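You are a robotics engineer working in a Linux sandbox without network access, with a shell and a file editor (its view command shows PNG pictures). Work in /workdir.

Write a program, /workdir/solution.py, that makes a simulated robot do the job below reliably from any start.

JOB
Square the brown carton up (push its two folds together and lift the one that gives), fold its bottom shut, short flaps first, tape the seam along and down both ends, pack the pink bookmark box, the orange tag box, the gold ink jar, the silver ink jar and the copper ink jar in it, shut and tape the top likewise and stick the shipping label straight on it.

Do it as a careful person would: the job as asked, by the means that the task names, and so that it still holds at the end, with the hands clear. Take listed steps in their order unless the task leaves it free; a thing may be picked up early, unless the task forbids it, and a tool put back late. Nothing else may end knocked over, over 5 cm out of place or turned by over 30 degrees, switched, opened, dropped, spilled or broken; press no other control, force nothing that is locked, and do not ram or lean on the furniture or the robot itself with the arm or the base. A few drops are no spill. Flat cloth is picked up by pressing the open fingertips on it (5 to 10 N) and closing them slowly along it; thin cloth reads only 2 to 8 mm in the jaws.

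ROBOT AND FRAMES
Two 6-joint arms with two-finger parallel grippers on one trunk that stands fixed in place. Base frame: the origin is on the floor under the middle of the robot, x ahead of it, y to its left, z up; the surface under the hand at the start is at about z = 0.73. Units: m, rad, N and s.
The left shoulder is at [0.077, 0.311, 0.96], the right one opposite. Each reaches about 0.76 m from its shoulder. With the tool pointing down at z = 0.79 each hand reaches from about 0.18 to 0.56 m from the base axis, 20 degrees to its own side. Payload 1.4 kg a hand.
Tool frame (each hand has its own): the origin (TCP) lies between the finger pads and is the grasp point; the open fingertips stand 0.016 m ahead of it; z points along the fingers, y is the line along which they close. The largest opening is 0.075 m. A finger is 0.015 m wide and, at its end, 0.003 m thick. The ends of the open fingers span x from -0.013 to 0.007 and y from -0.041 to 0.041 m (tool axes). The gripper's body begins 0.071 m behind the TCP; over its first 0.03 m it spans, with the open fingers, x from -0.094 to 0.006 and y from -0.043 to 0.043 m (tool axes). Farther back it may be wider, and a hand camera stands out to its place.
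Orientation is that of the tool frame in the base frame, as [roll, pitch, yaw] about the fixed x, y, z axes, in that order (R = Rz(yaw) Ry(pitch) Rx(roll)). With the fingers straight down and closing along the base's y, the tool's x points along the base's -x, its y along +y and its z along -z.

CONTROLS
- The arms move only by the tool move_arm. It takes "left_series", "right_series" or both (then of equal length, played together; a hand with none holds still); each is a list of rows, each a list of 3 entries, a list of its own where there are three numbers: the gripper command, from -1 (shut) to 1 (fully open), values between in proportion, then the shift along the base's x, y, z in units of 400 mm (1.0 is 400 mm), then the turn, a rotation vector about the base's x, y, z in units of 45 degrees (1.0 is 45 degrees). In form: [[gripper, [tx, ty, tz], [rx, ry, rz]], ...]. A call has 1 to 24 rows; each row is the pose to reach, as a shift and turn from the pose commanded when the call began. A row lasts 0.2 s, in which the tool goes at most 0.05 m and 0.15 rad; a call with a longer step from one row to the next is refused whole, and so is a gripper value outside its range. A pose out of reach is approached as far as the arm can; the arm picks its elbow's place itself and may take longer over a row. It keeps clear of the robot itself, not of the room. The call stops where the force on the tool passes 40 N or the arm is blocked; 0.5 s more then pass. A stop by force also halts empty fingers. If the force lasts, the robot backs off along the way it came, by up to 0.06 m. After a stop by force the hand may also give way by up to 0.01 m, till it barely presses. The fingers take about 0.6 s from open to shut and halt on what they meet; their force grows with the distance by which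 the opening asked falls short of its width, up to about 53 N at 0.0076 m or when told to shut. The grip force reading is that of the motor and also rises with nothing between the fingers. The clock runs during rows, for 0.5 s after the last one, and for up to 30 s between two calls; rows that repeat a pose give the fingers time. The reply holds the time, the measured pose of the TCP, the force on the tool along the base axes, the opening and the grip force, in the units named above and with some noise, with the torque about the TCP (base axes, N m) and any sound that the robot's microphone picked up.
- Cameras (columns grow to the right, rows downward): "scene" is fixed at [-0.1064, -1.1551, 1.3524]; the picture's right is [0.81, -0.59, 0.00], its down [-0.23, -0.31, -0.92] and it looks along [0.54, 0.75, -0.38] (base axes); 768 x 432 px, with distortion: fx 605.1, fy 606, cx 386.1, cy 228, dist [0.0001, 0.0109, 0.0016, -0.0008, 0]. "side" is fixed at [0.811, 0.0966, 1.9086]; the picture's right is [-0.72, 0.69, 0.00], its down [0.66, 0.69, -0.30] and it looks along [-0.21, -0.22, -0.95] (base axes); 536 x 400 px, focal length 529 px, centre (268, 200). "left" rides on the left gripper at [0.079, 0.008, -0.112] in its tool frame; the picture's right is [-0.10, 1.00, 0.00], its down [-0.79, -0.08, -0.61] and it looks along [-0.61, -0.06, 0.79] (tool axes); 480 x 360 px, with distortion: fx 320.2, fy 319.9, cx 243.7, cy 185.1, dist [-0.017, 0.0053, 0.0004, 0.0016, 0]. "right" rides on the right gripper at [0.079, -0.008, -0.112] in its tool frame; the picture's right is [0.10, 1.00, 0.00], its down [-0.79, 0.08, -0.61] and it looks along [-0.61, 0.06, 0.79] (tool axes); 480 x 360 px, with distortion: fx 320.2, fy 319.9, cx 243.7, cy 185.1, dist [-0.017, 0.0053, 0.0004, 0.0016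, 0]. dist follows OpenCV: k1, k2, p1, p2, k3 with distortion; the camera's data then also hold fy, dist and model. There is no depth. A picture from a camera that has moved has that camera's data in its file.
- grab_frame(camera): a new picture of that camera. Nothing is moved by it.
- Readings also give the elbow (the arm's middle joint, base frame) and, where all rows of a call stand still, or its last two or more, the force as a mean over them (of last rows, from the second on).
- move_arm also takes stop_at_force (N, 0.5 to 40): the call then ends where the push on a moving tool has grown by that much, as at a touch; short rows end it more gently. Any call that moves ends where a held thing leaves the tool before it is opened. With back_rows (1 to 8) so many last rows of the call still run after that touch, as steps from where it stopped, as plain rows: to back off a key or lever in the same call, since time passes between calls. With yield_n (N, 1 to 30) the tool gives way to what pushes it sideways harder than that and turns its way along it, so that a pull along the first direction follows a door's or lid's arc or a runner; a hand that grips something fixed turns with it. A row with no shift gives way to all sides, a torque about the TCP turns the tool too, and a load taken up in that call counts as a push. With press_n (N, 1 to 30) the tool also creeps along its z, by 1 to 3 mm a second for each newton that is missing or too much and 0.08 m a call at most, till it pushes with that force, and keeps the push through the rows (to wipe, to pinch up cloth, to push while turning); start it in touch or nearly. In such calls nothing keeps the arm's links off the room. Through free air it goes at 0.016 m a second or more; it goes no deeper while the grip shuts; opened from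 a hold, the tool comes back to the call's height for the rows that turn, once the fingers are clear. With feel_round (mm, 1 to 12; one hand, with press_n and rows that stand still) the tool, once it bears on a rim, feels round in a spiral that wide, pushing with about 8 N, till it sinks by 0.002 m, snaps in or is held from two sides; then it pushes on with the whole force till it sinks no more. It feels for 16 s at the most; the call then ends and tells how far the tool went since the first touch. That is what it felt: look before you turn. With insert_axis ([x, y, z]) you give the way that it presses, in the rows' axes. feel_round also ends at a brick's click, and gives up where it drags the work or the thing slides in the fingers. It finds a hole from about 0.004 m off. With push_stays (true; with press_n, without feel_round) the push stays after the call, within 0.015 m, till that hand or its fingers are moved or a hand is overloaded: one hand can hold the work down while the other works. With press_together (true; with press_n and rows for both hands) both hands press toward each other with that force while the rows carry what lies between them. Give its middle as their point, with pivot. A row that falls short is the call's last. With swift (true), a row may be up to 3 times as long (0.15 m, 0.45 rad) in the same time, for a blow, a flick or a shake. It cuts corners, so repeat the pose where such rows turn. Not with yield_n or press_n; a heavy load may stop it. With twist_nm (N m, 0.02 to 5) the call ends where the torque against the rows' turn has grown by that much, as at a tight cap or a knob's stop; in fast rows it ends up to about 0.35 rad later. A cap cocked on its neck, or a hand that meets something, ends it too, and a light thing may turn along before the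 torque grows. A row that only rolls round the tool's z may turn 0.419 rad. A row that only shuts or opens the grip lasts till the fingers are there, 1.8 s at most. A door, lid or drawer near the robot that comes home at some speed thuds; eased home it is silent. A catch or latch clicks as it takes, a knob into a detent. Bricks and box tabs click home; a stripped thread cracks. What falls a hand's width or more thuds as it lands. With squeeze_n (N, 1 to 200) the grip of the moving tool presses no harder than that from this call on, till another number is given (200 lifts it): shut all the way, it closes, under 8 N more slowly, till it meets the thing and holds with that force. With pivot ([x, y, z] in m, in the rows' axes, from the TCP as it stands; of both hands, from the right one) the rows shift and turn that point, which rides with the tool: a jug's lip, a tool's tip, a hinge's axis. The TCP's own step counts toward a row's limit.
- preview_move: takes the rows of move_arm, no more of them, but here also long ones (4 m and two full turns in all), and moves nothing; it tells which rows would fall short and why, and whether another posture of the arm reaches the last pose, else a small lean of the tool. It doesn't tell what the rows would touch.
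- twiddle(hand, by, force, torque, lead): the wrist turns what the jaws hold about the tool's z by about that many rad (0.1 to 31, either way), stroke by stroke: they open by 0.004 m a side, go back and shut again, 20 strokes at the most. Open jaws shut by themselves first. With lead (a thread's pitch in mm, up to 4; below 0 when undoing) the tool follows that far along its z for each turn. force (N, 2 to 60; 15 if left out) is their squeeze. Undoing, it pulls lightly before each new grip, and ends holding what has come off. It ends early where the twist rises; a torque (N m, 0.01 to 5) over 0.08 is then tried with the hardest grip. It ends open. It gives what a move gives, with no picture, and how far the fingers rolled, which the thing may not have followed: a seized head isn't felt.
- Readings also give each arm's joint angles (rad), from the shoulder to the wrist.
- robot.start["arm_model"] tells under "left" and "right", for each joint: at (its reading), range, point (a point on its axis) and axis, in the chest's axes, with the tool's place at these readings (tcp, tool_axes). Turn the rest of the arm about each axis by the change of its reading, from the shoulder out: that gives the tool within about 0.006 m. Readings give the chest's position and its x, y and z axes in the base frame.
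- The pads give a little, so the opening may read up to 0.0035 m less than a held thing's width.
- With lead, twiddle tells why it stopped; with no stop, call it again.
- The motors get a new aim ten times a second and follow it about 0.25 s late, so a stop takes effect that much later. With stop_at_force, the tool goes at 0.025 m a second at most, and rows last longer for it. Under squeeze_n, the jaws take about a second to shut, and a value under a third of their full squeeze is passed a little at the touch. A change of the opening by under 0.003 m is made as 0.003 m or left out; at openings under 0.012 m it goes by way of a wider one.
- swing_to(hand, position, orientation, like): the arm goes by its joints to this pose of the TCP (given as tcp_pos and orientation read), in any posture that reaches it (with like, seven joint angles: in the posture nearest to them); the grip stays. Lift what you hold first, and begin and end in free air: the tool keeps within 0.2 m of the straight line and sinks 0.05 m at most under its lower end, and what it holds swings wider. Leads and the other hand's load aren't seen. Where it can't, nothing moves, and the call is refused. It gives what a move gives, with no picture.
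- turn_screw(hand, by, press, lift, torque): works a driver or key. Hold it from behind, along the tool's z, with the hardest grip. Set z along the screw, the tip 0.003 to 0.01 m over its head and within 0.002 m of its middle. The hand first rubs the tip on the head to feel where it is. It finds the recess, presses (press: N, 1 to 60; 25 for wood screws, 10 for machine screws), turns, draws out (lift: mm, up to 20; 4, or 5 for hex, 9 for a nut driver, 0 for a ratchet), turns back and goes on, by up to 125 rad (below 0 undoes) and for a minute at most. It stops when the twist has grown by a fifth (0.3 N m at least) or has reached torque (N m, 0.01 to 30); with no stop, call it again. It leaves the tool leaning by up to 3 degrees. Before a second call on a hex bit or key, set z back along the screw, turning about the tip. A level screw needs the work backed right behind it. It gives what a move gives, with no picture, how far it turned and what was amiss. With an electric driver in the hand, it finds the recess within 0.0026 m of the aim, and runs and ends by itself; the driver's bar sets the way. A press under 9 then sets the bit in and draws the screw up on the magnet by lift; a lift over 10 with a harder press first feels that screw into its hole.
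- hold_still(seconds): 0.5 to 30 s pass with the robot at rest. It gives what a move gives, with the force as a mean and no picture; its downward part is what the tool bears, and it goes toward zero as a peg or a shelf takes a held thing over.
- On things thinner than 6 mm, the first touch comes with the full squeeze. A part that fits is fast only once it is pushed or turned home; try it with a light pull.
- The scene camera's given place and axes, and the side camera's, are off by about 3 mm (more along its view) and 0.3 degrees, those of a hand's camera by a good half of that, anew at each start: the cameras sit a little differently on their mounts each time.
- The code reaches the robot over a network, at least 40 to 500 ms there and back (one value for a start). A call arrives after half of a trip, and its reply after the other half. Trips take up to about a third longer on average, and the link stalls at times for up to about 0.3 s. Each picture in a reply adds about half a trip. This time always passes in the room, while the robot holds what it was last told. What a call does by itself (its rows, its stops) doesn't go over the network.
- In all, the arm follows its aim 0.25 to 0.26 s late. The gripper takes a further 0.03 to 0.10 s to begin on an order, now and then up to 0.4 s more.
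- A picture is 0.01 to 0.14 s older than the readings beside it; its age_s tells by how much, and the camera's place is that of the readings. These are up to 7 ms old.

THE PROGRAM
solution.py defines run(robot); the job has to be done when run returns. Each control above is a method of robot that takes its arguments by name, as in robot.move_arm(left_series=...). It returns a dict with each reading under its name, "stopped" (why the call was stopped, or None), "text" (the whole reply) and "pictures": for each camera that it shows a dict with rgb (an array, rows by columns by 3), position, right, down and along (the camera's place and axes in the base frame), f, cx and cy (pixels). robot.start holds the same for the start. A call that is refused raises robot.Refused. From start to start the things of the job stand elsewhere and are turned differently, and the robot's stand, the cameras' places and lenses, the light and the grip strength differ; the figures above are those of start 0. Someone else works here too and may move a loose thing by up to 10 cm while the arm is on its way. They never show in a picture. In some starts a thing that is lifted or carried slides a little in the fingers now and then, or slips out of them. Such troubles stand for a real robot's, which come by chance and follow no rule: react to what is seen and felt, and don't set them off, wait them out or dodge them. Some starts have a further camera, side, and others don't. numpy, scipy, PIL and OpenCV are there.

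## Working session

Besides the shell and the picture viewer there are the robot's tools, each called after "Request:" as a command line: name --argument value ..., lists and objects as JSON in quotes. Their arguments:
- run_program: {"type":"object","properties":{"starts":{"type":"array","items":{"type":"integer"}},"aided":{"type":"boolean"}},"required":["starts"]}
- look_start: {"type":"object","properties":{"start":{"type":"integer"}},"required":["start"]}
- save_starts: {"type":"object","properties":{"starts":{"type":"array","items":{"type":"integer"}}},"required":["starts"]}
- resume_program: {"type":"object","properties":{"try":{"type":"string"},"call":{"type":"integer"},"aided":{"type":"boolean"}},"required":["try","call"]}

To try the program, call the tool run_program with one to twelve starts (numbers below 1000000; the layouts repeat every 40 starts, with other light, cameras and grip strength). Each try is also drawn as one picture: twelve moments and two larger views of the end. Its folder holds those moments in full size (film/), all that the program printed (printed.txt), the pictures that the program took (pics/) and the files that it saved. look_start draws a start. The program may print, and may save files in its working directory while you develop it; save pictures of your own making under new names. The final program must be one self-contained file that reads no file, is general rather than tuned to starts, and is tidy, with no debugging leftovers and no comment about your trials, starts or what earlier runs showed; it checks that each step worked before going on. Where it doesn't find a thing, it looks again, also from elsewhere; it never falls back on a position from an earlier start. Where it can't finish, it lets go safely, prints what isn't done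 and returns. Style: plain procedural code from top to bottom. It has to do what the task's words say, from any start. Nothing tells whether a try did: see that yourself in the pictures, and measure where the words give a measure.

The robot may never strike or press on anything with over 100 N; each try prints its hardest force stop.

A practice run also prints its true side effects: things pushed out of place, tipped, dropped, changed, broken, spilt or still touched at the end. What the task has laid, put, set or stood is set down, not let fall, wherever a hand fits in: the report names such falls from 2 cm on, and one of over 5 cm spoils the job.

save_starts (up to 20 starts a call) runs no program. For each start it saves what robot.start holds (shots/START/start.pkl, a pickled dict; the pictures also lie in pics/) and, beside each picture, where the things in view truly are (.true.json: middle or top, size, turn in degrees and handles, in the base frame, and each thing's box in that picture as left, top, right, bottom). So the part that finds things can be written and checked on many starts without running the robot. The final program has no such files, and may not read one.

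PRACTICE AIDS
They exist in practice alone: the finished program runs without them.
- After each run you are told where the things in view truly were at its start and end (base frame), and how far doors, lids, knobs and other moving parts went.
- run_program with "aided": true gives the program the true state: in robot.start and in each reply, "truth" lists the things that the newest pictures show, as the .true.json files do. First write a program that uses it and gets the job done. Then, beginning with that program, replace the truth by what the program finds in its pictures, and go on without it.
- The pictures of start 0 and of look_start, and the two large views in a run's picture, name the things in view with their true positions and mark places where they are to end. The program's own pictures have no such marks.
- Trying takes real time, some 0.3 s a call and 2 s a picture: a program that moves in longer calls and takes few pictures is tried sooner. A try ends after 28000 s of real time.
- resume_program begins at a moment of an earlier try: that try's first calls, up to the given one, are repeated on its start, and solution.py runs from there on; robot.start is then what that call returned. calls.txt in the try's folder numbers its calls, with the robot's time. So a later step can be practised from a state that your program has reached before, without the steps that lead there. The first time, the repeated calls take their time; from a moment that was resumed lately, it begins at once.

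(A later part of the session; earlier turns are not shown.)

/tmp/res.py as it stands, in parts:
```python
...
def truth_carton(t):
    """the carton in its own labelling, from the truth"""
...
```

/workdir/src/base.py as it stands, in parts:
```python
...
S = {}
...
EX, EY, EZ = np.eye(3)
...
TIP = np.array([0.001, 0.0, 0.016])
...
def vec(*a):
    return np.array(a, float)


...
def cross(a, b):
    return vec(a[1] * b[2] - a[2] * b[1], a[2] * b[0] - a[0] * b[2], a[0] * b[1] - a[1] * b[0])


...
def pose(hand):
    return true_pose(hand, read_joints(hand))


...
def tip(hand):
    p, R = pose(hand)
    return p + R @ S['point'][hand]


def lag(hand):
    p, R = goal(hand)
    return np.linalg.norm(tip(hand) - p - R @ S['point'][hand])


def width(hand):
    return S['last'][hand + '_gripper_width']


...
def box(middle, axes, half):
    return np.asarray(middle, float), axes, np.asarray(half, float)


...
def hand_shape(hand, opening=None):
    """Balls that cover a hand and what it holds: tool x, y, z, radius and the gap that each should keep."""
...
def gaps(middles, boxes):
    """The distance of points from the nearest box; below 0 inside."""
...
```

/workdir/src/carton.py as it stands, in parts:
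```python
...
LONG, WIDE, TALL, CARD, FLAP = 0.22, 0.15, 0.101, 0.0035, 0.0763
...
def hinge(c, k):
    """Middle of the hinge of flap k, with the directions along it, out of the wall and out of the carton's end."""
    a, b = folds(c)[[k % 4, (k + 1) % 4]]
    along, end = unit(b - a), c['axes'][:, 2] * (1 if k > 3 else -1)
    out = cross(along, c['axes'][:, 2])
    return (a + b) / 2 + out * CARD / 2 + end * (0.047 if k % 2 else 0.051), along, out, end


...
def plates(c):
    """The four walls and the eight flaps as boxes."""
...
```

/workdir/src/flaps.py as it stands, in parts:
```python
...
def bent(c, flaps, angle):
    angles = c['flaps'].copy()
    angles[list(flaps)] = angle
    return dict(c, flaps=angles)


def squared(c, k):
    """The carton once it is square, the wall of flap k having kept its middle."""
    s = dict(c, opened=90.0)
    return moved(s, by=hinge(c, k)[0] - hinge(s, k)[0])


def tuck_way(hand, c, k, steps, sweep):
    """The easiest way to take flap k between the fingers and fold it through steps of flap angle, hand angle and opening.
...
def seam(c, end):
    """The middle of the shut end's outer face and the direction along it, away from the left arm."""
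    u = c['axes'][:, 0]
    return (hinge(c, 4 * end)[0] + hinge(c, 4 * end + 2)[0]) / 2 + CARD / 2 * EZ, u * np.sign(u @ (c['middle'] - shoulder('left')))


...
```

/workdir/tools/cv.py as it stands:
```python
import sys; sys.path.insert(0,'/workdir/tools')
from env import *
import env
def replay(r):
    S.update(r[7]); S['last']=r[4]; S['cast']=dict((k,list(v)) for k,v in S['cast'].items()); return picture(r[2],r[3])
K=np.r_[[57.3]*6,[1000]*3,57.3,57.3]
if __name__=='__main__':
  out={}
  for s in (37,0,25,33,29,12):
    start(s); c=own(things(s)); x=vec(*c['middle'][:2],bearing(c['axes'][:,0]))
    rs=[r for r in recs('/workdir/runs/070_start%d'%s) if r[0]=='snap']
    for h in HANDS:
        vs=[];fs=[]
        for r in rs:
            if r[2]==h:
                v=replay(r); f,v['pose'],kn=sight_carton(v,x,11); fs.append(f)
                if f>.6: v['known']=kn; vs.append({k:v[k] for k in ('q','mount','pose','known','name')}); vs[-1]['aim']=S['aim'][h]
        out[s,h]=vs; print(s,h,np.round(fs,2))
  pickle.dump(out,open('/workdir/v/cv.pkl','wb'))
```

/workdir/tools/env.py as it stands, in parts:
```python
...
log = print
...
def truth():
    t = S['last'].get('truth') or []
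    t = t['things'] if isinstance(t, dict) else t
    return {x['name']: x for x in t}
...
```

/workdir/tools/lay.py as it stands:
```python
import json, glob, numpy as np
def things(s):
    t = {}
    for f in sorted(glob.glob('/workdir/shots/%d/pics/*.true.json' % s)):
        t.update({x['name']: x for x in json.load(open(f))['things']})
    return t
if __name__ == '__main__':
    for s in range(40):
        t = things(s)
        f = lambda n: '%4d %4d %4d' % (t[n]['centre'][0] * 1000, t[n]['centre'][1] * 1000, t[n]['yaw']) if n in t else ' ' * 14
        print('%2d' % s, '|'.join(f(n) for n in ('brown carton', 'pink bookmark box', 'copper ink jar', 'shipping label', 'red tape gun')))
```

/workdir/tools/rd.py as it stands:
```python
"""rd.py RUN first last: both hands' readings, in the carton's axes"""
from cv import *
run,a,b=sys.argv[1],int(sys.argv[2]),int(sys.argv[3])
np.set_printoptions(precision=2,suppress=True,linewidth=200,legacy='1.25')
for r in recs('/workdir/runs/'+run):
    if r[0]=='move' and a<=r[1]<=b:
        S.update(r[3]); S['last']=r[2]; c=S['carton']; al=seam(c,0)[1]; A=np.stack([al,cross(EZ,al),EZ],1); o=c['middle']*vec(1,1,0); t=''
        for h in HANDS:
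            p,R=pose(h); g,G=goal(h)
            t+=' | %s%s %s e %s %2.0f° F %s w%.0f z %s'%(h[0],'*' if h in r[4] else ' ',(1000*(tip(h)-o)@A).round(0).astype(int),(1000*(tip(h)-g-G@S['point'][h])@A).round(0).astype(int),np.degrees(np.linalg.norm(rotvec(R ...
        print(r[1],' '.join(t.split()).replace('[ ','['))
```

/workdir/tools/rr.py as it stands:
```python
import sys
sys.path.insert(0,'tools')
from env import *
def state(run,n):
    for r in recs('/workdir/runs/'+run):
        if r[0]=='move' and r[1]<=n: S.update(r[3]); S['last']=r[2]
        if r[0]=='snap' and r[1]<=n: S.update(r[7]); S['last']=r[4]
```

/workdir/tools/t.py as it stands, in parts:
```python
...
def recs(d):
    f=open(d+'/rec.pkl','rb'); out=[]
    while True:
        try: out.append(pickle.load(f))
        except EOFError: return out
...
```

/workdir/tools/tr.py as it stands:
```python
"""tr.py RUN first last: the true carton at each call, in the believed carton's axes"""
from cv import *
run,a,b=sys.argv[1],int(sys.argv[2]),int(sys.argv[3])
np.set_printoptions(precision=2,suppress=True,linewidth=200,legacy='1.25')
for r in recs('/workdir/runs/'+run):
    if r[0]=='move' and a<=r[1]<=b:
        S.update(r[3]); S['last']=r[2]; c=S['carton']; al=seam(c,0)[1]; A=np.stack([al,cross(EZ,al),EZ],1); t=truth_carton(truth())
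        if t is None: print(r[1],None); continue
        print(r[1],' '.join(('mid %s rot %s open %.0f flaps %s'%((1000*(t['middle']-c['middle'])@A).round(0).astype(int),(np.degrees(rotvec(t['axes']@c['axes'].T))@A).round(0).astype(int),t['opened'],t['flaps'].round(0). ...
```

```bash
cd /workdir && python3 tools/rd.py 123_start361 259 270; python3 tools/tr.py 123_start361 259 270; python3 tools/rd.py 123_start373 612 629
```

```text
259 | l [-448 320 987] e [-1 -4 -3] 1° F [1 1 0] w0 z [0.2 0.4 -0.9] | r* [60 -40 898] e [2 -1 0] 0° F [-1 -2 3] w50 z [0.2 0.3 -0.9]
261 | l* [-94 72 1009] e [-2 -6 -3] 2° F [0 0 2] w40 z [0.9 -0. -0.3] | r [62 -28 898] e [2 -1 0] 1° F [0 -1 2] w50 z [0.3 0.2 -0.9]
262 | l* [-93 85 1011] e [-1 7 -2] 1° F [-2 0 -1] w40 z [0.9 0. -0.3] | r [62 -28 898] e [2 -1 0] 1° F [0 -2 3] w50 z [0.3 0.2 -0.9]
263 | l* [-79 86 968] e [-1 8 0] 2° F [0 0 2] w40 z [0.9 0. -0.3] | r [62 -28 898] e [2 -1 0] 1° F [-1 -2 3] w50 z [0.3 0.2 -0.9]
264 | l* [-78 85 969] e [-1 7 2] 2° F [-2 0 2] w3 z [0.9 0. -0.3] | r [62 -28 898] e [1 -1 0] 1° F [0 -1 3] w50 z [0.3 0.2 -0.9]
265 | l* [-80 33 948] e [-2 12 17] 5° F [-5 5 11] w6 z [0.9 0.3 -0.1] | r [58 -52 890] e [-2 -25 -8] 8° F [2 -3 2] w50 z [0.2 0.1 -1. ]
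266 | l* [-82 40 947] e [-3 13 19] 4° F [0 3 8] w13 z [0.9 0.3 -0.1] | r [58 -52 890] e [-2 -25 -8] 7° F [1 -3 2] w50 z [0.2 0.1 -1. ]
267 | l* [-82 39 945] e [-3 12 17] 4° F [-9 4 13] w14 z [0.9 0.3 -0.1] | r [58 -52 890] e [-2 -25 -8] 7° F [2 -3 0] w50 z [0.2 0.1 -1. ]
268 | l* [-80 37 945] e [0 10 17] 4° F [-11 8 15] w14 z [0.9 0.3 -0.1] | r [60 -53 890] e [0 -26 -8] 7° F [4 -4 0] w50 z [0.2 0.1 -1. ]
269 | l* [-80 37 944] e [0 11 18] 4° F [-6 2 10] w20 z [0.9 0.3 -0.2] | r [61 -53 890] e [1 -26 -8] 7° F [4 -4 2] w50 z [0.2 0.1 -1. ]
270 | l* [-79 38 948] e [0 12 22] 5° F [-1 0 1] w19 z [0.9 0.3 -0.1] | r [62 -55 891] e [2 -28 -7] 8° F [0 0 1] w50 z [0.2 0.1 -1. ]
259 mid [-10 -9 -1] rot [0 0 3] open 87 flaps [ 0 95 0 92 0 0 1 0]  rx [ 0.1 -1.  -0.2] lx [-0.5 -0.8 -0.4]
261 mid [-7 5 -1] rot [0 0 1] open 87 flaps [ 0 95 0 92 0 0 1 0]  rx [ 0.  -1.  -0.2] lx [-0.3 -0.  -0.9]
262 mid [-7 5 -1] rot [0 0 1] open 87 flaps [ 0 95 0 92 0 0 1 0]  rx [ 0.  -1.  -0.2] lx [-0.3 -0.  -0.9]
263 mid [-7 5 -1] rot [0 0 1] open 87 flaps [ 0 95 0 92 0 0 1 0]  rx [ 0.  -1.  -0.2] lx [-0.3 -0.  -0.9]
264 mid [-7 6 -1] rot [0 0 1] open 88 flaps [-1 95 0 92 0 0 1 0]  rx [ 0.  -1.  -0.2] lx [-0.3 -0.  -0.9]
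265 mid [-8 12 -1] rot [0 0 3] open 87 flaps [ 48 105 -8 92 0 0 0 0]  rx [ 0.1 -1.  -0.1] lx [-0.3  0.9 -0.4]
266 mid [-9 12 -1] rot [0 0 3] open 88 flaps [ 47 105 -8 92 0 0 0 0]  rx [ 0.1 -1.  -0.1] lx [-0.3  0.8 -0.5]
267 mid [-8 11 -1] rot [0 0 3] open 87 flaps [ 47 105 -8 92 0 0 0 0]  rx [ 0.1 -1.  -0.1] lx [-0.3  0.8 -0.5]
268 mid [-6 10 -1] rot [0 0 3] open 87 flaps [ 47 105 -8 92 0 0 0 0]  rx [ 0.1 -1.  -0.1] lx [-0.3  0.8 -0.5]
269 mid [-6 10 -1] rot [0 0 3] open 88 flaps [ 47 105 -8 92 0 0 0 0]  rx [ 0.1 -1.  -0.1] lx [-0.3  0.7 -0.6]
270 mid [-6 9 -1] rot [0 0 3] open 87 flaps [ 46 105 -7 92 0 0 1 0]  rx [ 0.1 -1.  -0.1] lx [-0.3  0.7 -0.6]
612 | l [-451 351 988] e [-5 0 -2] 1° F [1 2 1] w1 z [0.2 0.4 -0.9] | r* [57 -39 821] e [-1 0 -3] 1° F [-3 -2 2] w50 z [0.2 0.3 -0.9]
614 | l* [-94 70 936] e [-3 -1 -3] 1° F [0 0 2] w40 z [0.9 0. -0.4] | r [57 -38 821] e [-1 0 -3] 1° F [-1 -2 2] w50 z [0.2 0.3 -0.9]
615 | l* [-93 69 938] e [-1 -1 -1] 1° F [-3 -1 0] w40 z [0.9 0. -0.4] | r [57 -38 821] e [-1 0 -3] 1° F [-2 -2 4] w50 z [0.2 0.3 -0.9]
616 | l* [-79 71 892] e [-2 -2 -1] 1° F [-1 -1 2] w40 z [0.9 0. -0.4] | r [57 -38 821] e [-1 0 -3] 1° F [-1 -3 4] w50 z [0.2 0.3 -0.9]
617 | l* [-77 74 896] e [1 1 3] 1° F [1 -1 3] w3 z [0.9 0. -0.4] | r [57 -38 821] e [-1 0 -3] 1° F [-1 -2 3] w50 z [0.2 0.3 -0.9]
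618 | l* [-78 26 873] e [0 -1 7] 3° F [-6 1 8] w5 z [0.9 0.3 -0.2] | r [53 -64 813] e [-5 -25 -11] 7° F [1 -2 3] w50 z [0.2 0.2 -1. ]
619 | l* [-79 34 872] e [0 4 11] 2° F [-5 3 11] w12 z [0.9 0.3 -0.2] | r [53 -60 813] e [-6 -22 -11] 6° F [1 -2 3] w50 z [0.2 0.2 -1. ]
620 | l* [-80 33 870] e [0 3 10] 2° F [-1 2 12] w12 z [0.9 0.3 -0.2] | r [53 -60 813] e [-6 -22 -11] 6° F [1 -2 2] w50 z [0.2 0.2 -1. ]
621 | l* [-80 33 869] e [0 3 9] 2° F [-2 2 12] w12 z [0.9 0.3 -0.2] | r [53 -60 812] e [-6 -22 -11] 6° F [2 -2 2] w50 z [0.2 0.2 -1. ]
622 | l* [-79 41 862] e [0 13 5] 2° F [3 2 8] w19 z [0.9 0.3 -0.3] | r [52 -60 812] e [-6 -21 -12] 6° F [1 -3 2] w50 z [0.2 0.2 -1. ]
623 | l* [-79 39 860] e [1 12 3] 2° F [-5 5 11] w20 z [0.9 0.3 -0.3] | r [53 -60 812] e [-6 -21 -12] 6° F [2 -2 0] w50 z [0.2 0.2 -1. ]
624 | l* [-79 38 859] e [1 10 3] 2° F [1 6 11] w20 z [0.9 0.3 -0.3] | r [53 -60 812] e [-6 -22 -12] 6° F [0 -3 4] w50 z [0.2 0.2 -1. ]
625 | l* [-80 39 860] e [0 13 8] 3° F [4 3 7] w27 z [0.9 0.3 -0.3] | r [52 -60 812] e [-6 -21 -12] 6° F [1 -3 2] w50 z [0.2 0.2 -1. ]
626 | l* [-80 37 859] e [0 11 6] 3° F [1 7 12] w28 z [0.9 0.3 -0.3] | r [52 -60 812] e [-6 -22 -12] 6° F [1 -2 0] w50 z [0.2 0.2 -1. ]
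627 | l* [-80 36 858] e [0 10 6] 2° F [1 7 13] w28 z [0.9 0.3 -0.3] | r [52 -60 812] e [-6 -22 -12] 6° F [1 -3 2] w50 z [0.2 0.2 -1. ]
628 | l* [-80 38 859] e [0 14 11] 4° F [1 5 9] w36 z [0.9 0.2 -0.3] | r [53 -59 812] e [-6 -21 -12] 6° F [2 -3 3] w50 z [0.2 0.2 -1. ]
629 | l* [-79 45 865] e [1 21 17] 6° F [-1 3 3] w35 z [0.9 0.2 -0.3] | r [53 -60 812] e [-5 -22 -12] 6° F [0 -1 3] w50 z [0.2 0.2 -1. ]
```

```bash
cd /workdir && cat > /tmp/t2.py <<'E'
exec(open('tools/rr.py').read())
import re,glob
def sw_old(k): return [plates(bent(S['carton'], [k], a))[4 + k] for a in (0, 20, 35, 50, 65, 80)]
def sw_new(k,m): 
    return [box(b[0]+m/2*b[1][:,1], b[1], b[2]+vec(0,m/2,0.004)) for b in [plates(bent(S['carton'], [k], a))[4 + k] for a in range(10, 86, 8)]]
for d in sorted(glob.glob('runs/123_start*'))[:12]:
    run=d.split('/')[1]
    for n in [int(x) for x in re.findall(r'MARK creased (\d+)',open(d+'/log.txt').read())][::2]:
        state(run,n); c=S['carton']; end=int(c['flaps'][:4].min()>80)
        along = seam(c, end)[1]; across = cross(EZ, along)
        near, far = sorted((4 * end + 1, 4 * end + 3), key=lambda k: hinge(c, k)[0] @ along)
        second, first = sorted((4 * end, 4 * end + 2), key=lambda k: hinge(c, k)[0] @ across)
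        k=far; last=98; most=57
        held = [(a, a, CARD) for a in np.linspace(c['flaps'][k], most, 5)]
        openings = (0.012, 0.022, 0.036, 0.05)
        pushed = [(a, a - back, opening) for a, back, opening in zip(np.linspace(most, 84, 5)[1:], (8, 22, 38, 55), openings)]
        pushed += [((85 + last) / 2, 20, 0.05), (last, 15, 0.05)]
        s=squared(c,k)
        dense=[plates(bent(s, [first], a))[4 + first] for a in range(0,86,2)]
        t=''
        for sw in (sw_old(first), sw_new(first,0.006), sw_new(first,0.014)):
            way,corner,outer=tuck_way('right',c,k,held+pushed,sw)
            p,R=way[-1]; sh=hand_shape('right',0.05); P=p+sh[:,:3]@R.T
            A=np.stack([along,across,EZ],1)
            t+=' | side %3.0f z %s x %s gap %2.0f sec %2.0f'%(1000*(p+R@TIP-s['middle'])@across,(R[:,2]@A).round(1),(R[:,0]@A).round(1),1000*(gaps(P,dense)-sh[:,3]).min(),1000*(gaps(P,[plates(s)[4+second]])-sh[:,3]).min())
        print(run[-3:],end,' '.join(t.split()))
E
cat tools/env.py; python3 /tmp/t2.py
```

```text
exec(open('/workdir/tools/t.py').read())
for f in ('carton', 'see', 'things', 'survey', 'square', 'turn', 'flaps', 'gun', 'pack', 'label'):
    try: exec(open('/workdir/src/%s.py' % f).read())
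    except FileNotFoundError: pass
exec(open('/workdir/exp/common.py').read())
log = print
S['fault']={h:np.zeros(11) for h in HANDS}; S['grip']={h:-1 for h in HANDS}; S['held']={h:np.zeros((0,4)) for h in HANDS}; S['things']={}
def scene(dx, dy):
    S['things'] = {}; things37()
    for k in S['things']: S['things'][k] = [(m + vec(dx, dy if k != 'board' else dy, 0), a, h) for m, a, h in S['things'][k]]
def truth():
    t = S['last'].get('truth') or []
    t = t['things'] if isinstance(t, dict) else t
    return {x['name']: x for x in t}
from lay import things
import time
def start(s):
    st=pickle.load(open('/workdir/shots/%d/start.pkl'%s,'rb'))
    class R: pass
    R.start=st; S.clear(); begin(R); return st
def draw(view, parts, others=(), reach=0.004, rgb=None, scale=1):
    L=view['look']; g=L[...,0]+(L[...,2]/2-L[...,1]/3)/3; im=np.dstack([g-L[...,2]/2,g,g+L[...,1]/3])-10
    im=(255*(np.clip(im,0,255)/255)**.8).astype(np.uint8); im[view['free']==0]//=2
    im=cv2.resize(im,None,fx=scale,fy=scale,interpolation=cv2.INTER_CUBIC)
    if len(parts):
        line=contour(view,parts,others,0.007)
        if len(line['points'])>3:
            miss,sure,pixel=edges(view,line,reach)
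            for uv,s,m,p,b in zip(pixels(view,line['points'])[0],sure,miss,pixel,line['backed']):
                cv2.circle(im,tuple(((uv+.5)*scale*16-8).astype(int).tolist()),20,((0,255,0) if not b else (255,255,0)) if s>.25 and abs(m)<2*p+.001 else ((0,0,255) if not b else (255,0,255)),-1,16,4)
    return im
def mosaic(ims,cols=3,w=480,f='/workdir/v/a.png'):
    ims=[cv2.resize(i,(w,int(i.shape[0]*w/i.shape[1])),interpolation=cv2.INTER_AREA) for i in ims]; h=max(i.shape[0] for i in ims)
    ims=[np.pad(i,((0,h-i.shape[0]),(0,0),(0,0))) for i in ims]; ims+=[ims[0]*0]*(-len(ims)%cols)
    cv2.imwrite(f,np.vstack([np.hstack(ims[i:i+cols]) for i in range(0,len(ims),cols)]))
def quiet(*a): pass
def own(t):
    global log
    S.pop('own',None); keep=S.get('last'); S['last']={'truth':list(t.values())}; l=log; log=quiet; c=truth_carton(t); log=l; S['last']=keep; return c
tuck 1 cost 2.2 [2. 0. 0. 0. 0. 0. 1. 1. 1. 1. 1. 1. 1. 0.]
tuck 1 cost 13.2 [ 0. 13.  1.  1.  6.  6.  9.  7.  7.  7.  7.  8.  9.  0.]
tuck 1 cost 13.2 [ 0. 13.  1.  1.  6.  6.  9.  7.  7.  7.  7.  8.  9.  0.]
352 0 | side -21 z [ 0.2 0.4 -0.9] x [ 0.1 -0.9 -0.4] gap 6 sec 5 | side -50 z [ 0.1 0.9 -0.3] x [ 0.2 -0.3 -0.9] gap 57 sec -2 | side -50 z [ 0.1 0.9 -0.3] x [ 0.2 -0.3 -0.9] gap 57 sec -2
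tuck 1 cost 1.4 [1. 0. 0. 0. 0. 1. 1. 1. 1. 1. 1. 1. 1. 0.]
tuck 1 cost 6.8 [2. 0. 0. 0. 0. 1. 5. 7. 7. 7. 6. 7. 7. 3.]
tuck 1 cost 44.7 [ 0. 45.  0.  0.  0.  3.  8. 11.  9.  7.  7.  8.  8.  0.]
353 0 | side -33 z [ 0.2 0.3 -0.9] x [ 0.1 -1. -0.3] gap 6 sec 4 | side -46 z [ 0.3 0.2 -0.9] x [ 0. -1. -0.2] gap 10 sec 0 | side -50 z [ 0.1 0.9 -0.3] x [ 0.2 -0.3 -0.9] gap 57 sec -2
tuck 1 cost 24.3 [ 1.  0.  0.  0.  0.  0.  1.  1.  1.  0.  0.  0.  0. 24.]
tuck 1 cost 22.8 [ 0. 23.  2.  2. 10. 22. 22. 22. 21. 21. 21. 20. 20.  0.]
tuck 1 cost 22.8 [ 0. 23.  2.  2. 10. 22. 22. 22. 21. 21. 21. 20. 20.  0.]
354 0 | side -8 z [ 0.2 0.5 -0.8] x [ 0.1 -0.9 -0.5] gap -1 sec 8 | side -49 z [ 0.1 0.9 -0.4] x [ 0.2 -0.4 -0.9] gap 55 sec -3 | side -49 z [ 0.1 0.9 -0.4] x [ 0.2 -0.4 -0.9] gap 55 sec -3
tuck 1 cost 2.2 [1. 0. 0. 0. 0. 1. 2. 2. 2. 2. 2. 2. 2. 0.]
tuck 1 cost 21.0 [ 1.  0.  0.  0.  0.  1.  2.  2.  2.  2.  2.  2.  2. 21.]
tuck 1 cost 33.8 [ 0. 34.  2.  3.  9. 14. 16. 17. 17. 17. 17. 17. 17.  0.]
355 0 | side -21 z [ 0.2 0.4 -0.9] x [ 0.1 -0.9 -0.4] gap 6 sec 2 | side -21 z [ 0.2 0.4 -0.9] x [ 0.1 -0.9 -0.4] gap 6 sec 2 | side -49 z [ 0.1 0.9 -0.4] x [ 0.2 -0.4 -0.9] gap 55 sec -2
tuck 1 cost 1.8 [1. 0. 0. 0. 0. 1. 2. 2. 2. 2. 2. 2. 2. 0.]
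tuck 1 cost 19.6 [ 1.  0.  0.  0.  0.  1.  2.  2.  2.  2.  2.  2.  2. 20.]
tuck 1 cost 33.3 [ 0. 33.  2.  2. 10. 19. 19. 19. 19. 19. 19. 18. 18.  0.]
356 0 | side -21 z [ 0.2 0.4 -0.9] x [ 0.1 -0.9 -0.4] gap 6 sec 3 | side -21 z [ 0.2 0.4 -0.9] x [ 0.1 -0.9 -0.4] gap 6 sec 3 | side -49 z [ 0.1 0.9 -0.4] x [ 0.2 -0.4 -0.9] gap 55 sec -3
tuck 1 cost 2.3 [0. 0. 0. 0. 0. 1. 2. 2. 2. 2. 2. 2. 2. 0.]
tuck 1 cost 20.2 [ 0.  0.  0.  0.  0.  1.  2.  2.  2.  2.  2.  2.  2. 20.]
tuck 1 cost 35.6 [ 0. 36.  2.  3.  8. 14. 17. 18. 18. 18. 17. 17. 17.  0.]
357 0 | side -21 z [ 0.2 0.4 -0.9] x [ 0.1 -0.9 -0.4] gap 6 sec 2 | side -21 z [ 0.2 0.4 -0.9] x [ 0.1 -0.9 -0.4] gap 6 sec 2 | side -49 z [ 0.1 0.9 -0.4] x [ 0.2 -0.4 -0.9] gap 55 sec -2
tuck 1 cost 2.7 [1. 0. 0. 0. 0. 1. 2. 3. 3. 3. 3. 3. 3. 0.]
tuck 1 cost 20.2 [ 1.  0.  0.  0.  0.  1.  2.  3.  3.  3.  3.  3.  3. 20.]
tuck 1 cost 44.4 [ 1.  0.  0.  0.  0.  2. 17. 18. 18. 18. 17. 18. 18. 44.]
358 0 | side -21 z [ 0.2 0.4 -0.9] x [ 0.1 -0.9 -0.4] gap 6 sec 2 | side -21 z [ 0.2 0.4 -0.9] x [ 0.1 -0.9 -0.4] gap 6 sec 2 | side -33 z [ 0.2 0.3 -0.9] x [ 0.1 -0.9 -0.3] gap 13 sec -2
tuck 1 cost 1.5 [1. 0. 0. 0. 0. 1. 1. 2. 1. 1. 1. 1. 1. 0.]
tuck 1 cost 9.2 [2. 0. 0. 0. 0. 1. 9. 9. 9. 9. 8. 8. 8. 0.]
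tuck 1 cost 37.1 [ 0. 37.  2.  2.  3.  8.  9.  9.  8.  8.  8.  7.  6.  0.]
359 0 | side -21 z [ 0.2 0.4 -0.9] x [ 0.1 -0.9 -0.4] gap 6 sec 4 | side -33 z [ 0.2 0.3 -0.9] x [ 0.1 -0.9 -0.3] gap 13 sec -0 | side -50 z [ 0.1 0.9 -0.3] x [ 0.2 -0.3 -0.9] gap 57 sec -1
tuck 7 cost 204.5 [204. 163. 123.  44.  17.   5.   0.   0.   0.   0.   0.   0.   0.  56.]
tuck 7 cost 204.5 [204. 163. 123.  44.  17.   5.   0.   0.   0.   0.   0.   0.   0. 166.]
tuck 7 cost 235.1 [235. 164. 123.  45.  16.   5.   0.   0.   0.   0.   0.   0.   0. 234.]
359 1 | side -46 z [ 0.3 0. -1. ] x [ 0. -1. -0.] gap -6 sec 23 | side -46 z [ 0.3 0. -1. ] x [ 0. -1. -0.] gap -6 sec 23 | side -33 z [ 0.3 0.1 -1. ] x [ 0. -1. -0.1] gap -2 sec 27
tuck 1 cost 1.4 [1. 0. 0. 0. 0. 0. 1. 1. 1. 1. 1. 1. 1. 1.]
tuck 1 cost 19.8 [ 0.  0.  0.  0.  0.  1.  3.  4.  4.  4.  4.  4.  4. 20.]
tuck 1 cost 43.7 [ 1.  0.  0.  0.  0.  2. 20. 22. 22. 22. 21. 22. 22. 44.]
361 0 | side -33 z [ 0.2 0.3 -0.9] x [ 0.1 -1. -0.3] gap 6 sec 6 | side -21 z [ 0.2 0.4 -0.9] x [ 0.1 -0.9 -0.4] gap 6 sec 1 | side -33 z [ 0.2 0.3 -0.9] x [ 0.1 -0.9 -0.3] gap 13 sec -3
tuck 7 cost 1.0 [0. 0. 0. 0. 0. 0. 1. 1. 1. 1. 1. 1. 1. 1.]
tuck 7 cost 4.4 [0. 0. 0. 0. 0. 1. 3. 4. 4. 4. 3. 4. 4. 4.]
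tuck 7 cost 43.2 [ 0.  0.  0.  0.  0.  2. 22. 25. 25. 25. 23. 25. 25. 43.]
361 1 | side -33 z [ 0.2 0.3 -0.9] x [ 0.1 -1. -0.3] gap 6 sec 5 | side -46 z [ 0.3 0.2 -1. ] x [ 0. -1. -0.2] gap 9 sec 1 | side -33 z [ 0.2 0.3 -0.9] x [ 0.1 -0.9 -0.3] gap 13 sec -3
tuck 1 cost 1.8 [1. 0. 0. 0. 0. 1. 2. 2. 2. 2. 2. 2. 2. 0.]
tuck 1 cost 19.2 [ 1.  0.  0.  0.  0.  1.  2.  2.  2.  2.  2.  2.  2. 19.]
tuck 1 cost 34.5 [ 0. 35.  2.  2. 11. 19. 20. 20. 20. 19. 19. 19. 18.  0.]
362 0 | side -21 z [ 0.2 0.4 -0.9] x [ 0.1 -0.9 -0.4] gap 6 sec 3 | side -21 z [ 0.2 0.4 -0.9] x [ 0.1 -0.9 -0.4] gap 6 sec 3 | side -50 z [ 0.1 0.9 -0.4] x [ 0.2 -0.4 -0.9] gap 55 sec -3
tuck 1 cost 17.0 [ 0. 17.  0.  0.  0.  3.  4.  7.  8.  9.  9.  7.  6.  0.]
tuck 1 cost 17.0 [ 0. 17.  0.  0.  0.  3.  4.  7.  8.  9.  9.  7.  6.  0.]
tuck 1 cost 17.0 [ 0. 17.  0.  0.  0.  3.  4.  7.  8.  9.  9.  7.  6.  0.]
366 0 | side -50 z [ 0.1 0.9 -0.3] x [ 0.2 -0.3 -0.9] gap 57 sec -1 | side -50 z [ 0.1 0.9 -0.3] x [ 0.2 -0.3 -0.9] gap 57 sec -1 | side -50 z [ 0.1 0.9 -0.3] x [ 0.2 -0.3 -0.9] gap 57 sec -1
tuck 1 cost 1.1 [0. 0. 1. 1. 1. 1. 1. 1. 1. 1. 1. 1. 1. 1.]
tuck 1 cost 4.5 [0. 1. 3. 3. 3. 3. 3. 4. 4. 4. 4. 4. 4. 5.]
tuck 1 cost 64.3 [ 0.  1.  3.  3.  3.  3.  3.  4.  4.  4.  4.  4.  4. 64.]
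366 0 | side -33 z [ 0.2 0.3 -0.9] x [ 0.1 -1. -0.3] gap 6 sec 5 | side -46 z [ 0.3 0.2 -1. ] x [ 0. -1. -0.2] gap 9 sec 1 | side -46 z [ 0.3 0.2 -1. ] x [ 0. -1. -0.2] gap 9 sec 1
tuck 7 cost 1.4 [1. 0. 0. 0. 0. 0. 1. 1. 1. 1. 1. 1. 1. 1.]
tuck 7 cost 7.8 [1. 0. 0. 0. 0. 1. 5. 8. 8. 7. 6. 8. 8. 5.]
tuck 7 cost 44.3 [ 0.  0.  0.  0.  0.  4. 30. 35. 36. 36. 32. 35. 35. 44.]
366 1 | side -33 z [ 0.2 0.3 -0.9] x [ 0.1 -1. -0.3] gap 6 sec 4 | side -46 z [ 0.3 0.2 -1. ] x [ 0. -1. -0.2] gap 9 sec -0 | side -33 z [ 0.2 0.3 -0.9] x [ 0.1 -0.9 -0.3] gap 13 sec -5
tuck 1 cost 2.9 [2. 0. 0. 0. 0. 1. 3. 3. 3. 3. 3. 3. 3. 0.]
tuck 1 cost 18.1 [ 2.  0.  0.  0.  0.  1.  3.  3.  3.  3.  3.  3.  3. 18.]
tuck 1 cost 46.8 [ 0. 47.  2.  2.  6. 12. 14. 15. 15. 16. 16. 15. 15.  0.]
373 0 | side -21 z [ 0.2 0.4 -0.9] x [ 0.1 -0.9 -0.4] gap 6 sec 2 | side -21 z [ 0.2 0.4 -0.9] x [ 0.1 -0.9 -0.4] gap 6 sec 2 | side -50 z [ 0.1 0.9 -0.4] x [ 0.2 -0.4 -0.9] gap 55 sec -2
tuck 7 cost 291.1 [238. 291. 223.  49.  16.   3.   0.   0.   0.   0.   0.   0.   0.  39.]
tuck 7 cost 291.1 [238. 291. 223.  49.  16.   3.   0.   0.   0.   0.   0.   0.   0. 130.]
tuck 7 cost 291.5 [270. 291. 224. 141.   8.   2.   1.   1.   1.   1.   1.   1.   1.  63.]
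373 1 | side -33 z [ 0.3 0.1 -1. ] x [ 0. -1. -0.1] gap -2 sec 26 | side -33 z [ 0.3 0.1 -1. ] x [ 0. -1. -0.1] gap -2 sec 26 | side -46 z [ 0.3 0.2 -0.9] x [ 0. -1. -0.2] gap 9 sec 4
```

```bash
cd /workdir && grep -n "SIZES *=" -A2 src/*.py | head; for f in runs/123_start* runs/119_start*; do grep -E "^tuck [1357]|see #|^crease" $f/log.txt | grep -B1 "^crease" | grep "see #" | sed -E 's/.*open [0-9]+ (\[[^]]*\]) ERR.*flaps (\[.*\])/\1 \2/; s/\.//g; s/ +/ /g' | python3 -c "
import sys,re
print(' '.join('%d/%d'%tuple(max(x[1::2][2*(x[0]>80):][:2]) for x in [[int(v) for v in m.split()] for m in re.findall(r'\[([^\]]*)\]',l)]) for l in sys.stdin if l.count('[')==2),end=' | ')"; done; echo; sed -n 1,200p src/pack.py
```

```text
src/pack.py:5:SIZES = {'pink': vec(0.16, 0.056, 0.024), 'orange': vec(0.11, 0.055, 0.032),
src/pack.py-6-         'gold': vec(0.039, 0.039, 0.04), 'silver': vec(0.039, 0.039, 0.04), 'copper': vec(0.039, 0.039, 0.04)}
src/pack.py-7-JARS = ('gold', 'silver', 'copper')
61/62 61/59 | 61/71 | 61/61 61/62 | 61/63 61/65 | 61/62 | 61/61 61/63 | 61/69 61/64 | 61/63 61/66 | 61/61 61/61 | 61/61 61/61 | 61/61 59/59 | 61/66 63/64 | 61/61 61/62 | 61/61 61/59 | 61/61 61/61 | 61/68 62/61 | 61/65 |  | 61/63 61/65 | 61/62 61/60 | 61/66 61/65 | 61/67 61/61 | 61/67 | 56/73 | 


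# ---------------------------------------------------------------- packing

SIZES = {'pink': vec(0.16, 0.056, 0.024), 'orange': vec(0.11, 0.055, 0.032),
         'gold': vec(0.039, 0.039, 0.04), 'silver': vec(0.039, 0.039, 0.04), 'copper': vec(0.039, 0.039, 0.04)}
JARS = ('gold', 'silver', 'copper')
# Where each thing goes: along the seam, across it and above the floor. The near end stays free for its flap to be creased.
BERTHS = {'pink': vec(0.02, 0.039, 0), 'orange': vec(0.042, -0.026, 0),
          'gold': vec(0.076, 0.033, 0.024), 'silver': vec(0.025, 0.033, 0.024), 'copper': vec(0.062, -0.026, 0.032)}
FLOOR = TABLE + 2 * CARD


def item_holds(name, leans, rolls=(0,), offsets=(0,)):
    """Tool poses on a thing, in its own frame; the hand leans toward its camera, which is on the thing's -x side."""
    depth = SIZES[name][2] / 2 - (0.016 if name == 'pink' else 0.019)
    holds = [tip_at(vec(offset, 0, depth + 0.02 * abs(np.sin(np.radians(roll)))), rot(EX, roll) @ rot(EY, -lean) @ frame(-EZ, -EX))
             for lean in leans for roll in rolls for offset in offsets]
    return np.array([h[0] for h in holds]), np.array([h[1] for h in holds])


def spins(name):
    """The turns about the upright that leave a thing as it is."""
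    return np.array([rot(EZ, a) for a in range(0, 360, 15 if name in JARS else 180)])


def lift_costs(hand, name, place, axes, holds):
    """For each hold and each spin, the tool's pose on a thing that stands at a place, and what speaks against it."""
    A = axes @ spins(name)
    p, R = place + np.einsum('sij,hj->hsi', A, holds[0]), A[None] @ holds[1][:, None]
    flat, opening = (p.reshape(-1, 3), R.reshape(-1, 3, 3)), min(SIZES[name][1] + 0.022, 0.075)
    off = 0.06 * EZ + 0.008 * unit((place - shoulder(hand)) * vec(1, 1, 0))
    cost = sum(pose_costs(hand, flat[0] + by, flat[1], obstacles(name)[1:], None, opening) for by in (0.003 * EZ, off))
    cost = cost + 300 * np.maximum(TABLE + 0.035 - (flat[0] + flat[1] @ vec(0.079, 0, -0.115))[:, 2], 0)
    return p, R, cost.reshape(p.shape[:2])


def shaft(c):
    """The open carton's walls and flaps as thick blocks, with the axes along and across its seam."""
    along = seam(c, 1)[1]
    A, high = np.stack([along, cross(EZ, along), EZ], 1), (TALL + FLAP) / 2
    middle = c['middle'] * vec(1, 1, 0) + (TABLE + high) * EZ
    return A, [box(middle + side * (half + 0.1) * A[:, i], A, np.r_[np.roll([0.1, 0.3], i), high]) for i, half in enumerate((LONG / 2, WIDE / 2)) for side in (-1, 1)]


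def berth_ways(name, holds):
    """For each hold, the easiest way out of the carton from the thing's berth: its cost and the tool's poses."""
    c = S['carton']
    A, walls = shaft(c)
    size, best = SIZES[name], [(np.inf, None)] * len(holds[0])
    foot = c['middle'] * vec(1, 1, 0) + FLOOR * EZ + A @ BERTHS[name]
    shape, packed = hand_shape('right', size[1] + 0.004)[16:], [S['things'][n][0] for n in SIZES if n != name and n in S['things']]
    rises = np.linspace(0, FLOOR + TALL + FLAP + 0.008 - foot[2], 12)
    for roll, yaw in [(roll * np.sign(BERTHS[name][1]), yaw) for roll in (5, 10, 15, 20, 25) for yaw in ((-8, 0, 8) if name in JARS else (0,))]:
        B = A @ rot(EX, roll) @ rot(EZ, yaw)
        middle = foot + (np.abs(B[2]) @ size / 2) * EZ - np.sin(np.radians(roll)) * size[2] / 2 * A[:, 1]
        for slant, lean in ((0, 0), (0.3, 0), (0, 12)):
            turn = np.array([rot(cross(foot - shoulder('right'), EZ), np.interp(rise, [0.075, 0.18], [0, lean])) @ B for rise in rises])
            R = turn[:, None] @ holds[1]
            p = middle + holds[0] @ turn.swapaxes(1, 2) + rises[:, None, None] * (EZ * (1 - slant) + slant * R[0, :, :, 2] / R[0, :, 2:, 2])
            q = joints('right', p, R)
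            middles, radii, _ = arm_balls('right', q, shape)
            clear = (np.minimum(gaps(middles, walls + obstacles('carton', *SIZES)), gaps(middles, packed + walls[:1]) + 0.012) - radii).min((0, 2))
            cost = (np.maximum(0.016 - clear, 0) / 0.004) ** 2 + (np.maximum(0.2 - slack(q).min(0), 0) / 0.1) ** 2 + (roll / 25) ** 2 + lean / 50
            cost[slack(q).min(0) < 0.04] = np.inf
            best = [min(old, (cost[i], list(zip(p[:, i], R[:, i]))), key=lambda b: b[0]) for i, old in enumerate(best)]
    return best


def packing_holds(name):
    return item_holds(name, range(-6, 49, 3)) if name in JARS else item_holds(name, range(0, 41, 4), offsets=(-0.015, 0, 0.015))


def surface(place, axes, size):
    """The height of what a thing would stand on there, or None if it is not all on the table or all in the tray."""
    feet = place + np.array([[x, y, 0] for x in (-0.5, 0, 0.5) for y in (-0.5, 0.5)]) * size @ axes.T
    middle, tray, half = S['things']['tray'][0]
    inside = (half[:2] - np.abs((feet - middle) @ tray)[:, :2]).min(1)
    if inside.min() > 0.016:
        return TABLE + 0.004
    if inside.max() < -0.01 and feet[:, 0].min() > S['edge'] + 0.008:
        return TABLE


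def relay_plan(hand, name, goodness):
    """Where a hand had best put a thing for the right one to pack it: cost, the tool's poses at both places, and the thing's new place and turn."""
    place, axes, half = S['things'][name][0]
    if name in JARS:
        holds = item_holds(name, range(0, 55, 9))
    else:
        holds = item_holds(name, range(-30, 51, 10), (-14, -7, 0, 7, 14) if name == 'orange' else (-6, 0, 6), (0,) if name == 'orange' else (-0.025, 0, 0.025))
    p, R, take = lift_costs(hand, name, place, axes, holds)
    take += (4 * (holds[1][:, 2, 1] / 0.24) ** 2 + 30 * np.abs((holds[0] + holds[1] @ TIP)[:, 0]))[:, None]
    if take.min() > 40:
        return np.inf, hand, None, None, None
    others, spots = [b for n, boxes in S['things'].items() if n not in (name, 'tray') for b in boxes], []
    for x in np.arange(0.27, 0.56, 0.02):
        for y in np.arange(-0.12, 0.16, 0.02):
            for yaw in (0,) if name in JARS else range(-30, 91, 15):
                A = rot(EZ, yaw)
                z = surface(vec(x, y, 0), A, 2 * half)
                if z and gaps(vec(x, y, z + half[2]) + np.linspace(-1, 1, 5)[:, None] * (half[0] - half[1]) * A[:, 0], others).min() > half[1] + 0.018:
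                    reach = [np.linalg.norm((vec(x, y, 0) - shoulder(h))[:2]) for h in HANDS]
                    spots.append((max((reach[0] - 0.03) * (hand == 'left'), reach[1], 0.4) + 0.0003 * abs(yaw - 20), vec(x, y, z + half[2]), A))
    best, spots = (np.inf, hand, None, None, None), sorted(spots, key=lambda s: s[0])
    for _, spot, A in spots[:60:5 if name in JARS else 2]:
        p2, R2, put = lift_costs(hand, name, spot, A, holds)
        i = (take.min(1) + put.min(1)).argmin()
        cost = take[i].min() + put[i].min() + (lift_costs('right', name, spot, A, packing_holds(name))[2].min(1) + goodness).min()
        if cost < best[0]:
            best = cost, hand, (p[i, take[i].argmin()], R[i, take[i].argmin()]), (p2[i, put[i].argmin()], R2[i, put[i].argmin()]), vec(*spot[:2], bearing(A[:, 0]))
    return best


def pick(hand, name, at):
    """Takes a thing up with the tool at this pose."""
    open_to(hand, min(SIZES[name][1] + 0.022, 0.075))
    travel(hand, shifted(at, 0.05 * EZ))
    settle(hand, tries=2)
    off = recheck(name, hand)
    must(off, 'the %s was moved' % TITLES[name])
    at, (place, axes, half) = within(off, at), S['things'][name][0]
    go(hand, shifted(at, 0.028 * EZ), step=0.015)
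    settle(hand, tol=0.004)
    go(hand, at, step=0.006)
    must(pose(hand)[0][2] < at[0][2] + 0.012, 'the fingers do not get round the %s' % TITLES[name])
    settle(hand, tries=1)
    must(abs(grip(hand, 0, rows=5, squeeze_n=25) - SIZES[name][1] + 0.001) < 0.005, 'the fingers missed the %s' % TITLES[name])
    del S['things'][name]
    line = place + np.linspace(-1, 1, 5)[:, None] * (half[0] - half[1]) * axes[:, 0]
    S['held'][hand] = np.c_[(line - at[0]) @ at[1], np.full(5, half[2])]
    S['load'][hand], S['taken'][hand] = vec(0, 0, 0.016, 0.8), (name, at)
    must(withdraw(hand, 0.06 * EZ, 0.015), 'the %s slipped from the fingers' % TITLES[name])


def release(hand, name, at, opening):
    S['load'][hand] = np.zeros(4)
    go(hand, shifted(at, -0.002 * EZ), step=0.004)
    must(np.linalg.norm(pose(hand)[0] - at[0]) < 0.02, 'the %s does not go down' % TITLES[name])
    must(width(hand) > SIZES[name][1] - 0.01, 'the %s slipped from the fingers' % TITLES[name])
    grip(hand, SIZES[name][1] + opening)
    let_off(hand)


def pack(name):
    """Puts a thing into the carton with the right hand; where that cannot take it well, it is brought nearer first."""
    if name not in S['things']:
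        seek(name, [picture(camera) for camera in S['fixed']])
    view_carton()
    holds = packing_holds(name)
    ways = berth_ways(name, holds)
    goodness = np.array([w[0] for w in ways])
    p, R, cost = lift_costs('right', name, *S['things'][name][0][:2], holds)
    if (cost.min(1) + goodness).min() > goodness.min() + 1.5:
        total, hand, take, put, spot = min((relay_plan(hand, name, goodness) for hand in HANDS), key=lambda relay: relay[0])
        log('relay', hand[0] + name, 'cost %.1f' % (total - goodness.min()), spot)
        if total < (cost.min(1) + goodness).min() + 2:
            park('right')
            pick(hand, name, take)
            travel(hand, shifted(put, 0.05 * EZ))
            go(hand, shifted(put, 0.012 * EZ), step=0.015)
            settle(hand, tries=1)
            release(hand, name, put, 0.02)
            withdraw(hand, 0.052 * EZ, 0.02)
            note(name, spot)
            park('left')
            p, R, cost = lift_costs('right', name, *S['things'][name][0][:2], holds)
    i, j = np.unravel_index((cost + goodness[:, None]).argmin(), cost.shape)
    way = ways[i][1]
    log('pack', name, 'cost %.1f %.1f' % (cost[i, j], goodness[i]))
    if cost[i, j] + goodness[i] > 60:
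        del S['things'][name]
        raise Trouble('the %s is out of reach' % TITLES[name])
    pick('right', name, (p[i, j], R[i, j]))
    travel('right', way[-1])
    if see_carton() > 0.012:
        view_carton()
        way = berth_ways(name, (holds[0][i:i + 1], holds[1][i:i + 1]))[0][1]
        must(way, 'the carton was moved')
        travel('right', way[-1])
    settle('right', tries=2)
    for stretch in way[-2:8:-1], way[8:5:-1], way[5:2:-1], way[2:0:-1]:
        must(go('right', *stretch, step=0.013) and lag('right') < 0.02, 'the %s does not go into the carton' % TITLES[name])
        settle('right', tries=int(stretch[0] is way[8]))
    release('right', name, way[0], 0.009)
    go('right', *way[1:], step=0.012)
    S['packed'].append(name)
    A = shaft(S['carton'])[0]
    note(name, vec(*(S['carton']['middle'] + A @ BERTHS[name])[:2], bearing(A[:, 0])), FLOOR - TABLE + BERTHS[name][2])
    t = truth().get(NAMES[name])
    log('packed', name, t and ((1000 * (t['centre'] - S['carton']['middle']) @ A).round(0), t['centre'][2], t['tilt'], wrap(t['yaw'] - bearing(A[:, 0]), 180)))
```

```bash
cd /workdir && cat > /tmp/t3.py <<'E'
exec(open('tools/rr.py').read())
import re,glob
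log=quiet
for d in sorted(glob.glob('runs/123_start*')+glob.glob('runs/119_start*')):
    L=open(d+'/log.txt').read()
    ns=[int(m.group(1)) for m in re.finditer(r'tuck [0246] .*\n(?:.*\n){1,7}?  #(\d+) l .* w[23]\.\d/[345]\d',L)]
    R_={r[1]:r for r in recs('/workdir/'+d) if r[0]=='move' and (r[1] in ns or r[1]-1 in ns)}
    for n in ns:
        r=R_[n]; S.update(r[3]); S['last']=r[2]
        if not S['push']['right'].any(): continue
        c=S['carton']; end=int(c['flaps'][:4].min()>80)
        along = seam(c, end)[1]; across = cross(EZ, along); A=np.stack([along,across,EZ],1)
        second, first = sorted((4 * end, 4 * end + 2), key=lambda k: hinge(c, k)[0] @ across)
        if c['flaps'][first]>40: continue
        S.pop('own',None); t=truth_carton(truth())
        if t is None: continue
        f=max((4*end,4*end+2),key=lambda k: hinge(t,k)[0]@across)
        p,R=pose('right'); sh=hand_shape('right'); P=p+sh[:,:3]@R.T
        g=[(gaps(P,[plates(bent(t,[f],a))[4+f]])-sh[:,3]).min() for a in range(0,86,2)]
        t0=tip('right'); w=width('right')
        r=R_.get(n+1)
        if r is None: continue
        S.update(r[3]); S['last']=r[2]
        print(d[5:8],d[-3:],end,'w%2.0f side %3.0f lean %.2f gap %3.0f at %2d | pushed %s left e %2.0f'%(1000*w,1000*(t0-t['middle'])@across,R[:,2]@across,1000*min(g),2*np.argmin(g),(1000*(tip('right')-t0)@A).round(0),1000*lag('left')))
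E
python3 /tmp/t3.py | sort -k10 -n
```

```text
123 354 0 w50 side -12 lean 0.50 gap  -2 at 78 | pushed [-0.  5.  5.] left e 19
123 361 0 w50 side -34 lean 0.25 gap  -1 at 60 | pushed [ -3. -24.  -8.] left e 21
123 353 0 w 0 side -24 lean 0.26 gap   4 at 60 | pushed [-0.  0. -0.] left e  6
123 359 1 w 0 side -32 lean -0.10 gap  21 at 68 | pushed [ 1. -0. -1.] left e  5
123 361 0 w 0 side -27 lean 0.10 gap   2 at 52 | pushed [ 1.  2. -0.] left e  6
123 366 0 w 0 side -28 lean 0.25 gap   6 at 62 | pushed [ 0.  1. -0.] left e  8
123 373 1 w 0 side -41 lean 0.14 gap  12 at 56 | pushed [ 0.  0. -0.] left e  4
119 323 0 w35 side -33 lean 0.26 gap   1 at 62 | pushed [ 0.  0. -0.] left e  6
123 353 0 w50 side -37 lean 0.25 gap   2 at 62 | pushed [ -3. -21. -11.] left e 17
119 323 1 w35 side -26 lean 0.35 gap   3 at 66 | pushed [-0.  0. -0.] left e  3
119 335 0 w35 side -28 lean 0.34 gap   3 at 64 | pushed [-0.  1.  5.] left e 18
119 342 0 w35 side -28 lean 0.34 gap   3 at 66 | pushed [-2. -4. -1.] left e  4
123 362 0 w50 side -26 lean 0.42 gap   4 at 72 | pushed [-2. -2. -1.] left e  5
119 336 0 w35 side -17 lean 0.57 gap   5 at 82 | pushed [-1. -2. -2.] left e  5
123 361 1 w50 side -39 lean 0.26 gap   6 at 60 | pushed [ -3. -17.  -5.] left e  5
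123 373 1 w50 side -39 lean 0.27 gap   6 at 62 | pushed [ -4. -25.  -8.] left e  7
119 351 0 w35 side -25 lean 0.43 gap   7 at 70 | pushed [-2. -2. -1.] left e  3
123 352 0 w50 side -29 lean 0.43 gap   7 at 74 | pushed [-1. -2. -1.] left e  2
123 354 1 w50 side -39 lean 0.26 gap   7 at 58 | pushed [ -3. -13.  -7.] left e  5
123 359 0 w50 side -27 lean 0.43 gap   7 at 70 | pushed [-1. -1.  2.] left e 21
123 362 1 w50 side -40 lean 0.26 gap   7 at 62 | pushed [ -4. -20.  -9.] left e  3
123 373 0 w50 side -27 lean 0.43 gap   7 at 74 | pushed [-2. -2. -1.] left e  6
119 345 1 w35 side -40 lean 0.27 gap   9 at 62 | pushed [ -5. -25.  -7.] left e  2
123 358 0 w50 side -29 lean 0.42 gap   9 at 74 | pushed [-3.  1.  1.] left e 20
123 366 1 w50 side -40 lean 0.27 gap   9 at 62 | pushed [-0.  0. -0.] left e  8
119 344 0 w35 side -29 lean 0.43 gap  10 at 72 | pushed [-0. -1. -1.] left e  4
119 347 0 w35 side -29 lean 0.42 gap  10 at 68 | pushed [-1. -2. -1.] left e  4
123 355 0 w50 side -31 lean 0.42 gap  10 at 74 | pushed [-3.  2.  1.] left e 23
123 358 1 w50 side -43 lean 0.26 gap  10 at 60 | pushed [ -4. -19.  -8.] left e  4
119 339 0 w35 side -30 lean 0.42 gap  11 at 70 | pushed [-0. -0. -0.] left e  7
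119 342 1 w35 side -44 lean 0.26 gap  11 at 60 | pushed [ 0. -0. -0.] left e  4
119 345 0 w36 side -28 lean 0.43 gap  11 at 74 | pushed [-0. -1. -0.] left e  3
123 352 1 w50 side -45 lean 0.27 gap  11 at 60 | pushed [-1. -7. -3.] left e  4
123 355 1 w50 side -45 lean 0.26 gap  11 at 62 | pushed [ -2. -18.  -7.] left e  2
123 356 0 w50 side -31 lean 0.43 gap  11 at 68 | pushed [-1. -1.  1.] left e 21
123 357 0 w50 side -31 lean 0.42 gap  11 at 68 | pushed [-2. -3. -3.] left e  6
123 359 1 w50 side -44 lean 0.26 gap  11 at 60 | pushed [ -3. -22.  -8.] left e  6
119 335 1 w35 side -43 lean 0.25 gap  12 at 58 | pushed [-0.  0. -0.] left e  2
119 339 1 w35 side -44 lean 0.26 gap  12 at 64 | pushed [-0.  0. -2.] left e  7
119 344 1 w35 side -43 lean 0.26 gap  12 at 58 | pushed [-0.  0. -0.] left e  4
123 357 1 w50 side -47 lean 0.26 gap  12 at 58 | pushed [ -5. -17.  -7.] left e  4
119 336 1 w35 side -45 lean 0.25 gap  13 at 58 | pushed [-0.  0. -0.] left e  4
119 340 0 w35 side -35 lean 0.42 gap  15 at 72 | pushed [-1. -3. -3.] left e  6
119 347 1 w35 side -47 lean 0.26 gap  15 at 60 | pushed [-0. -0. -0.] left e  3
119 348 0 w35 side -50 lean 0.26 gap  17 at 62 | pushed [-1. -1. -0.] left e  4
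```

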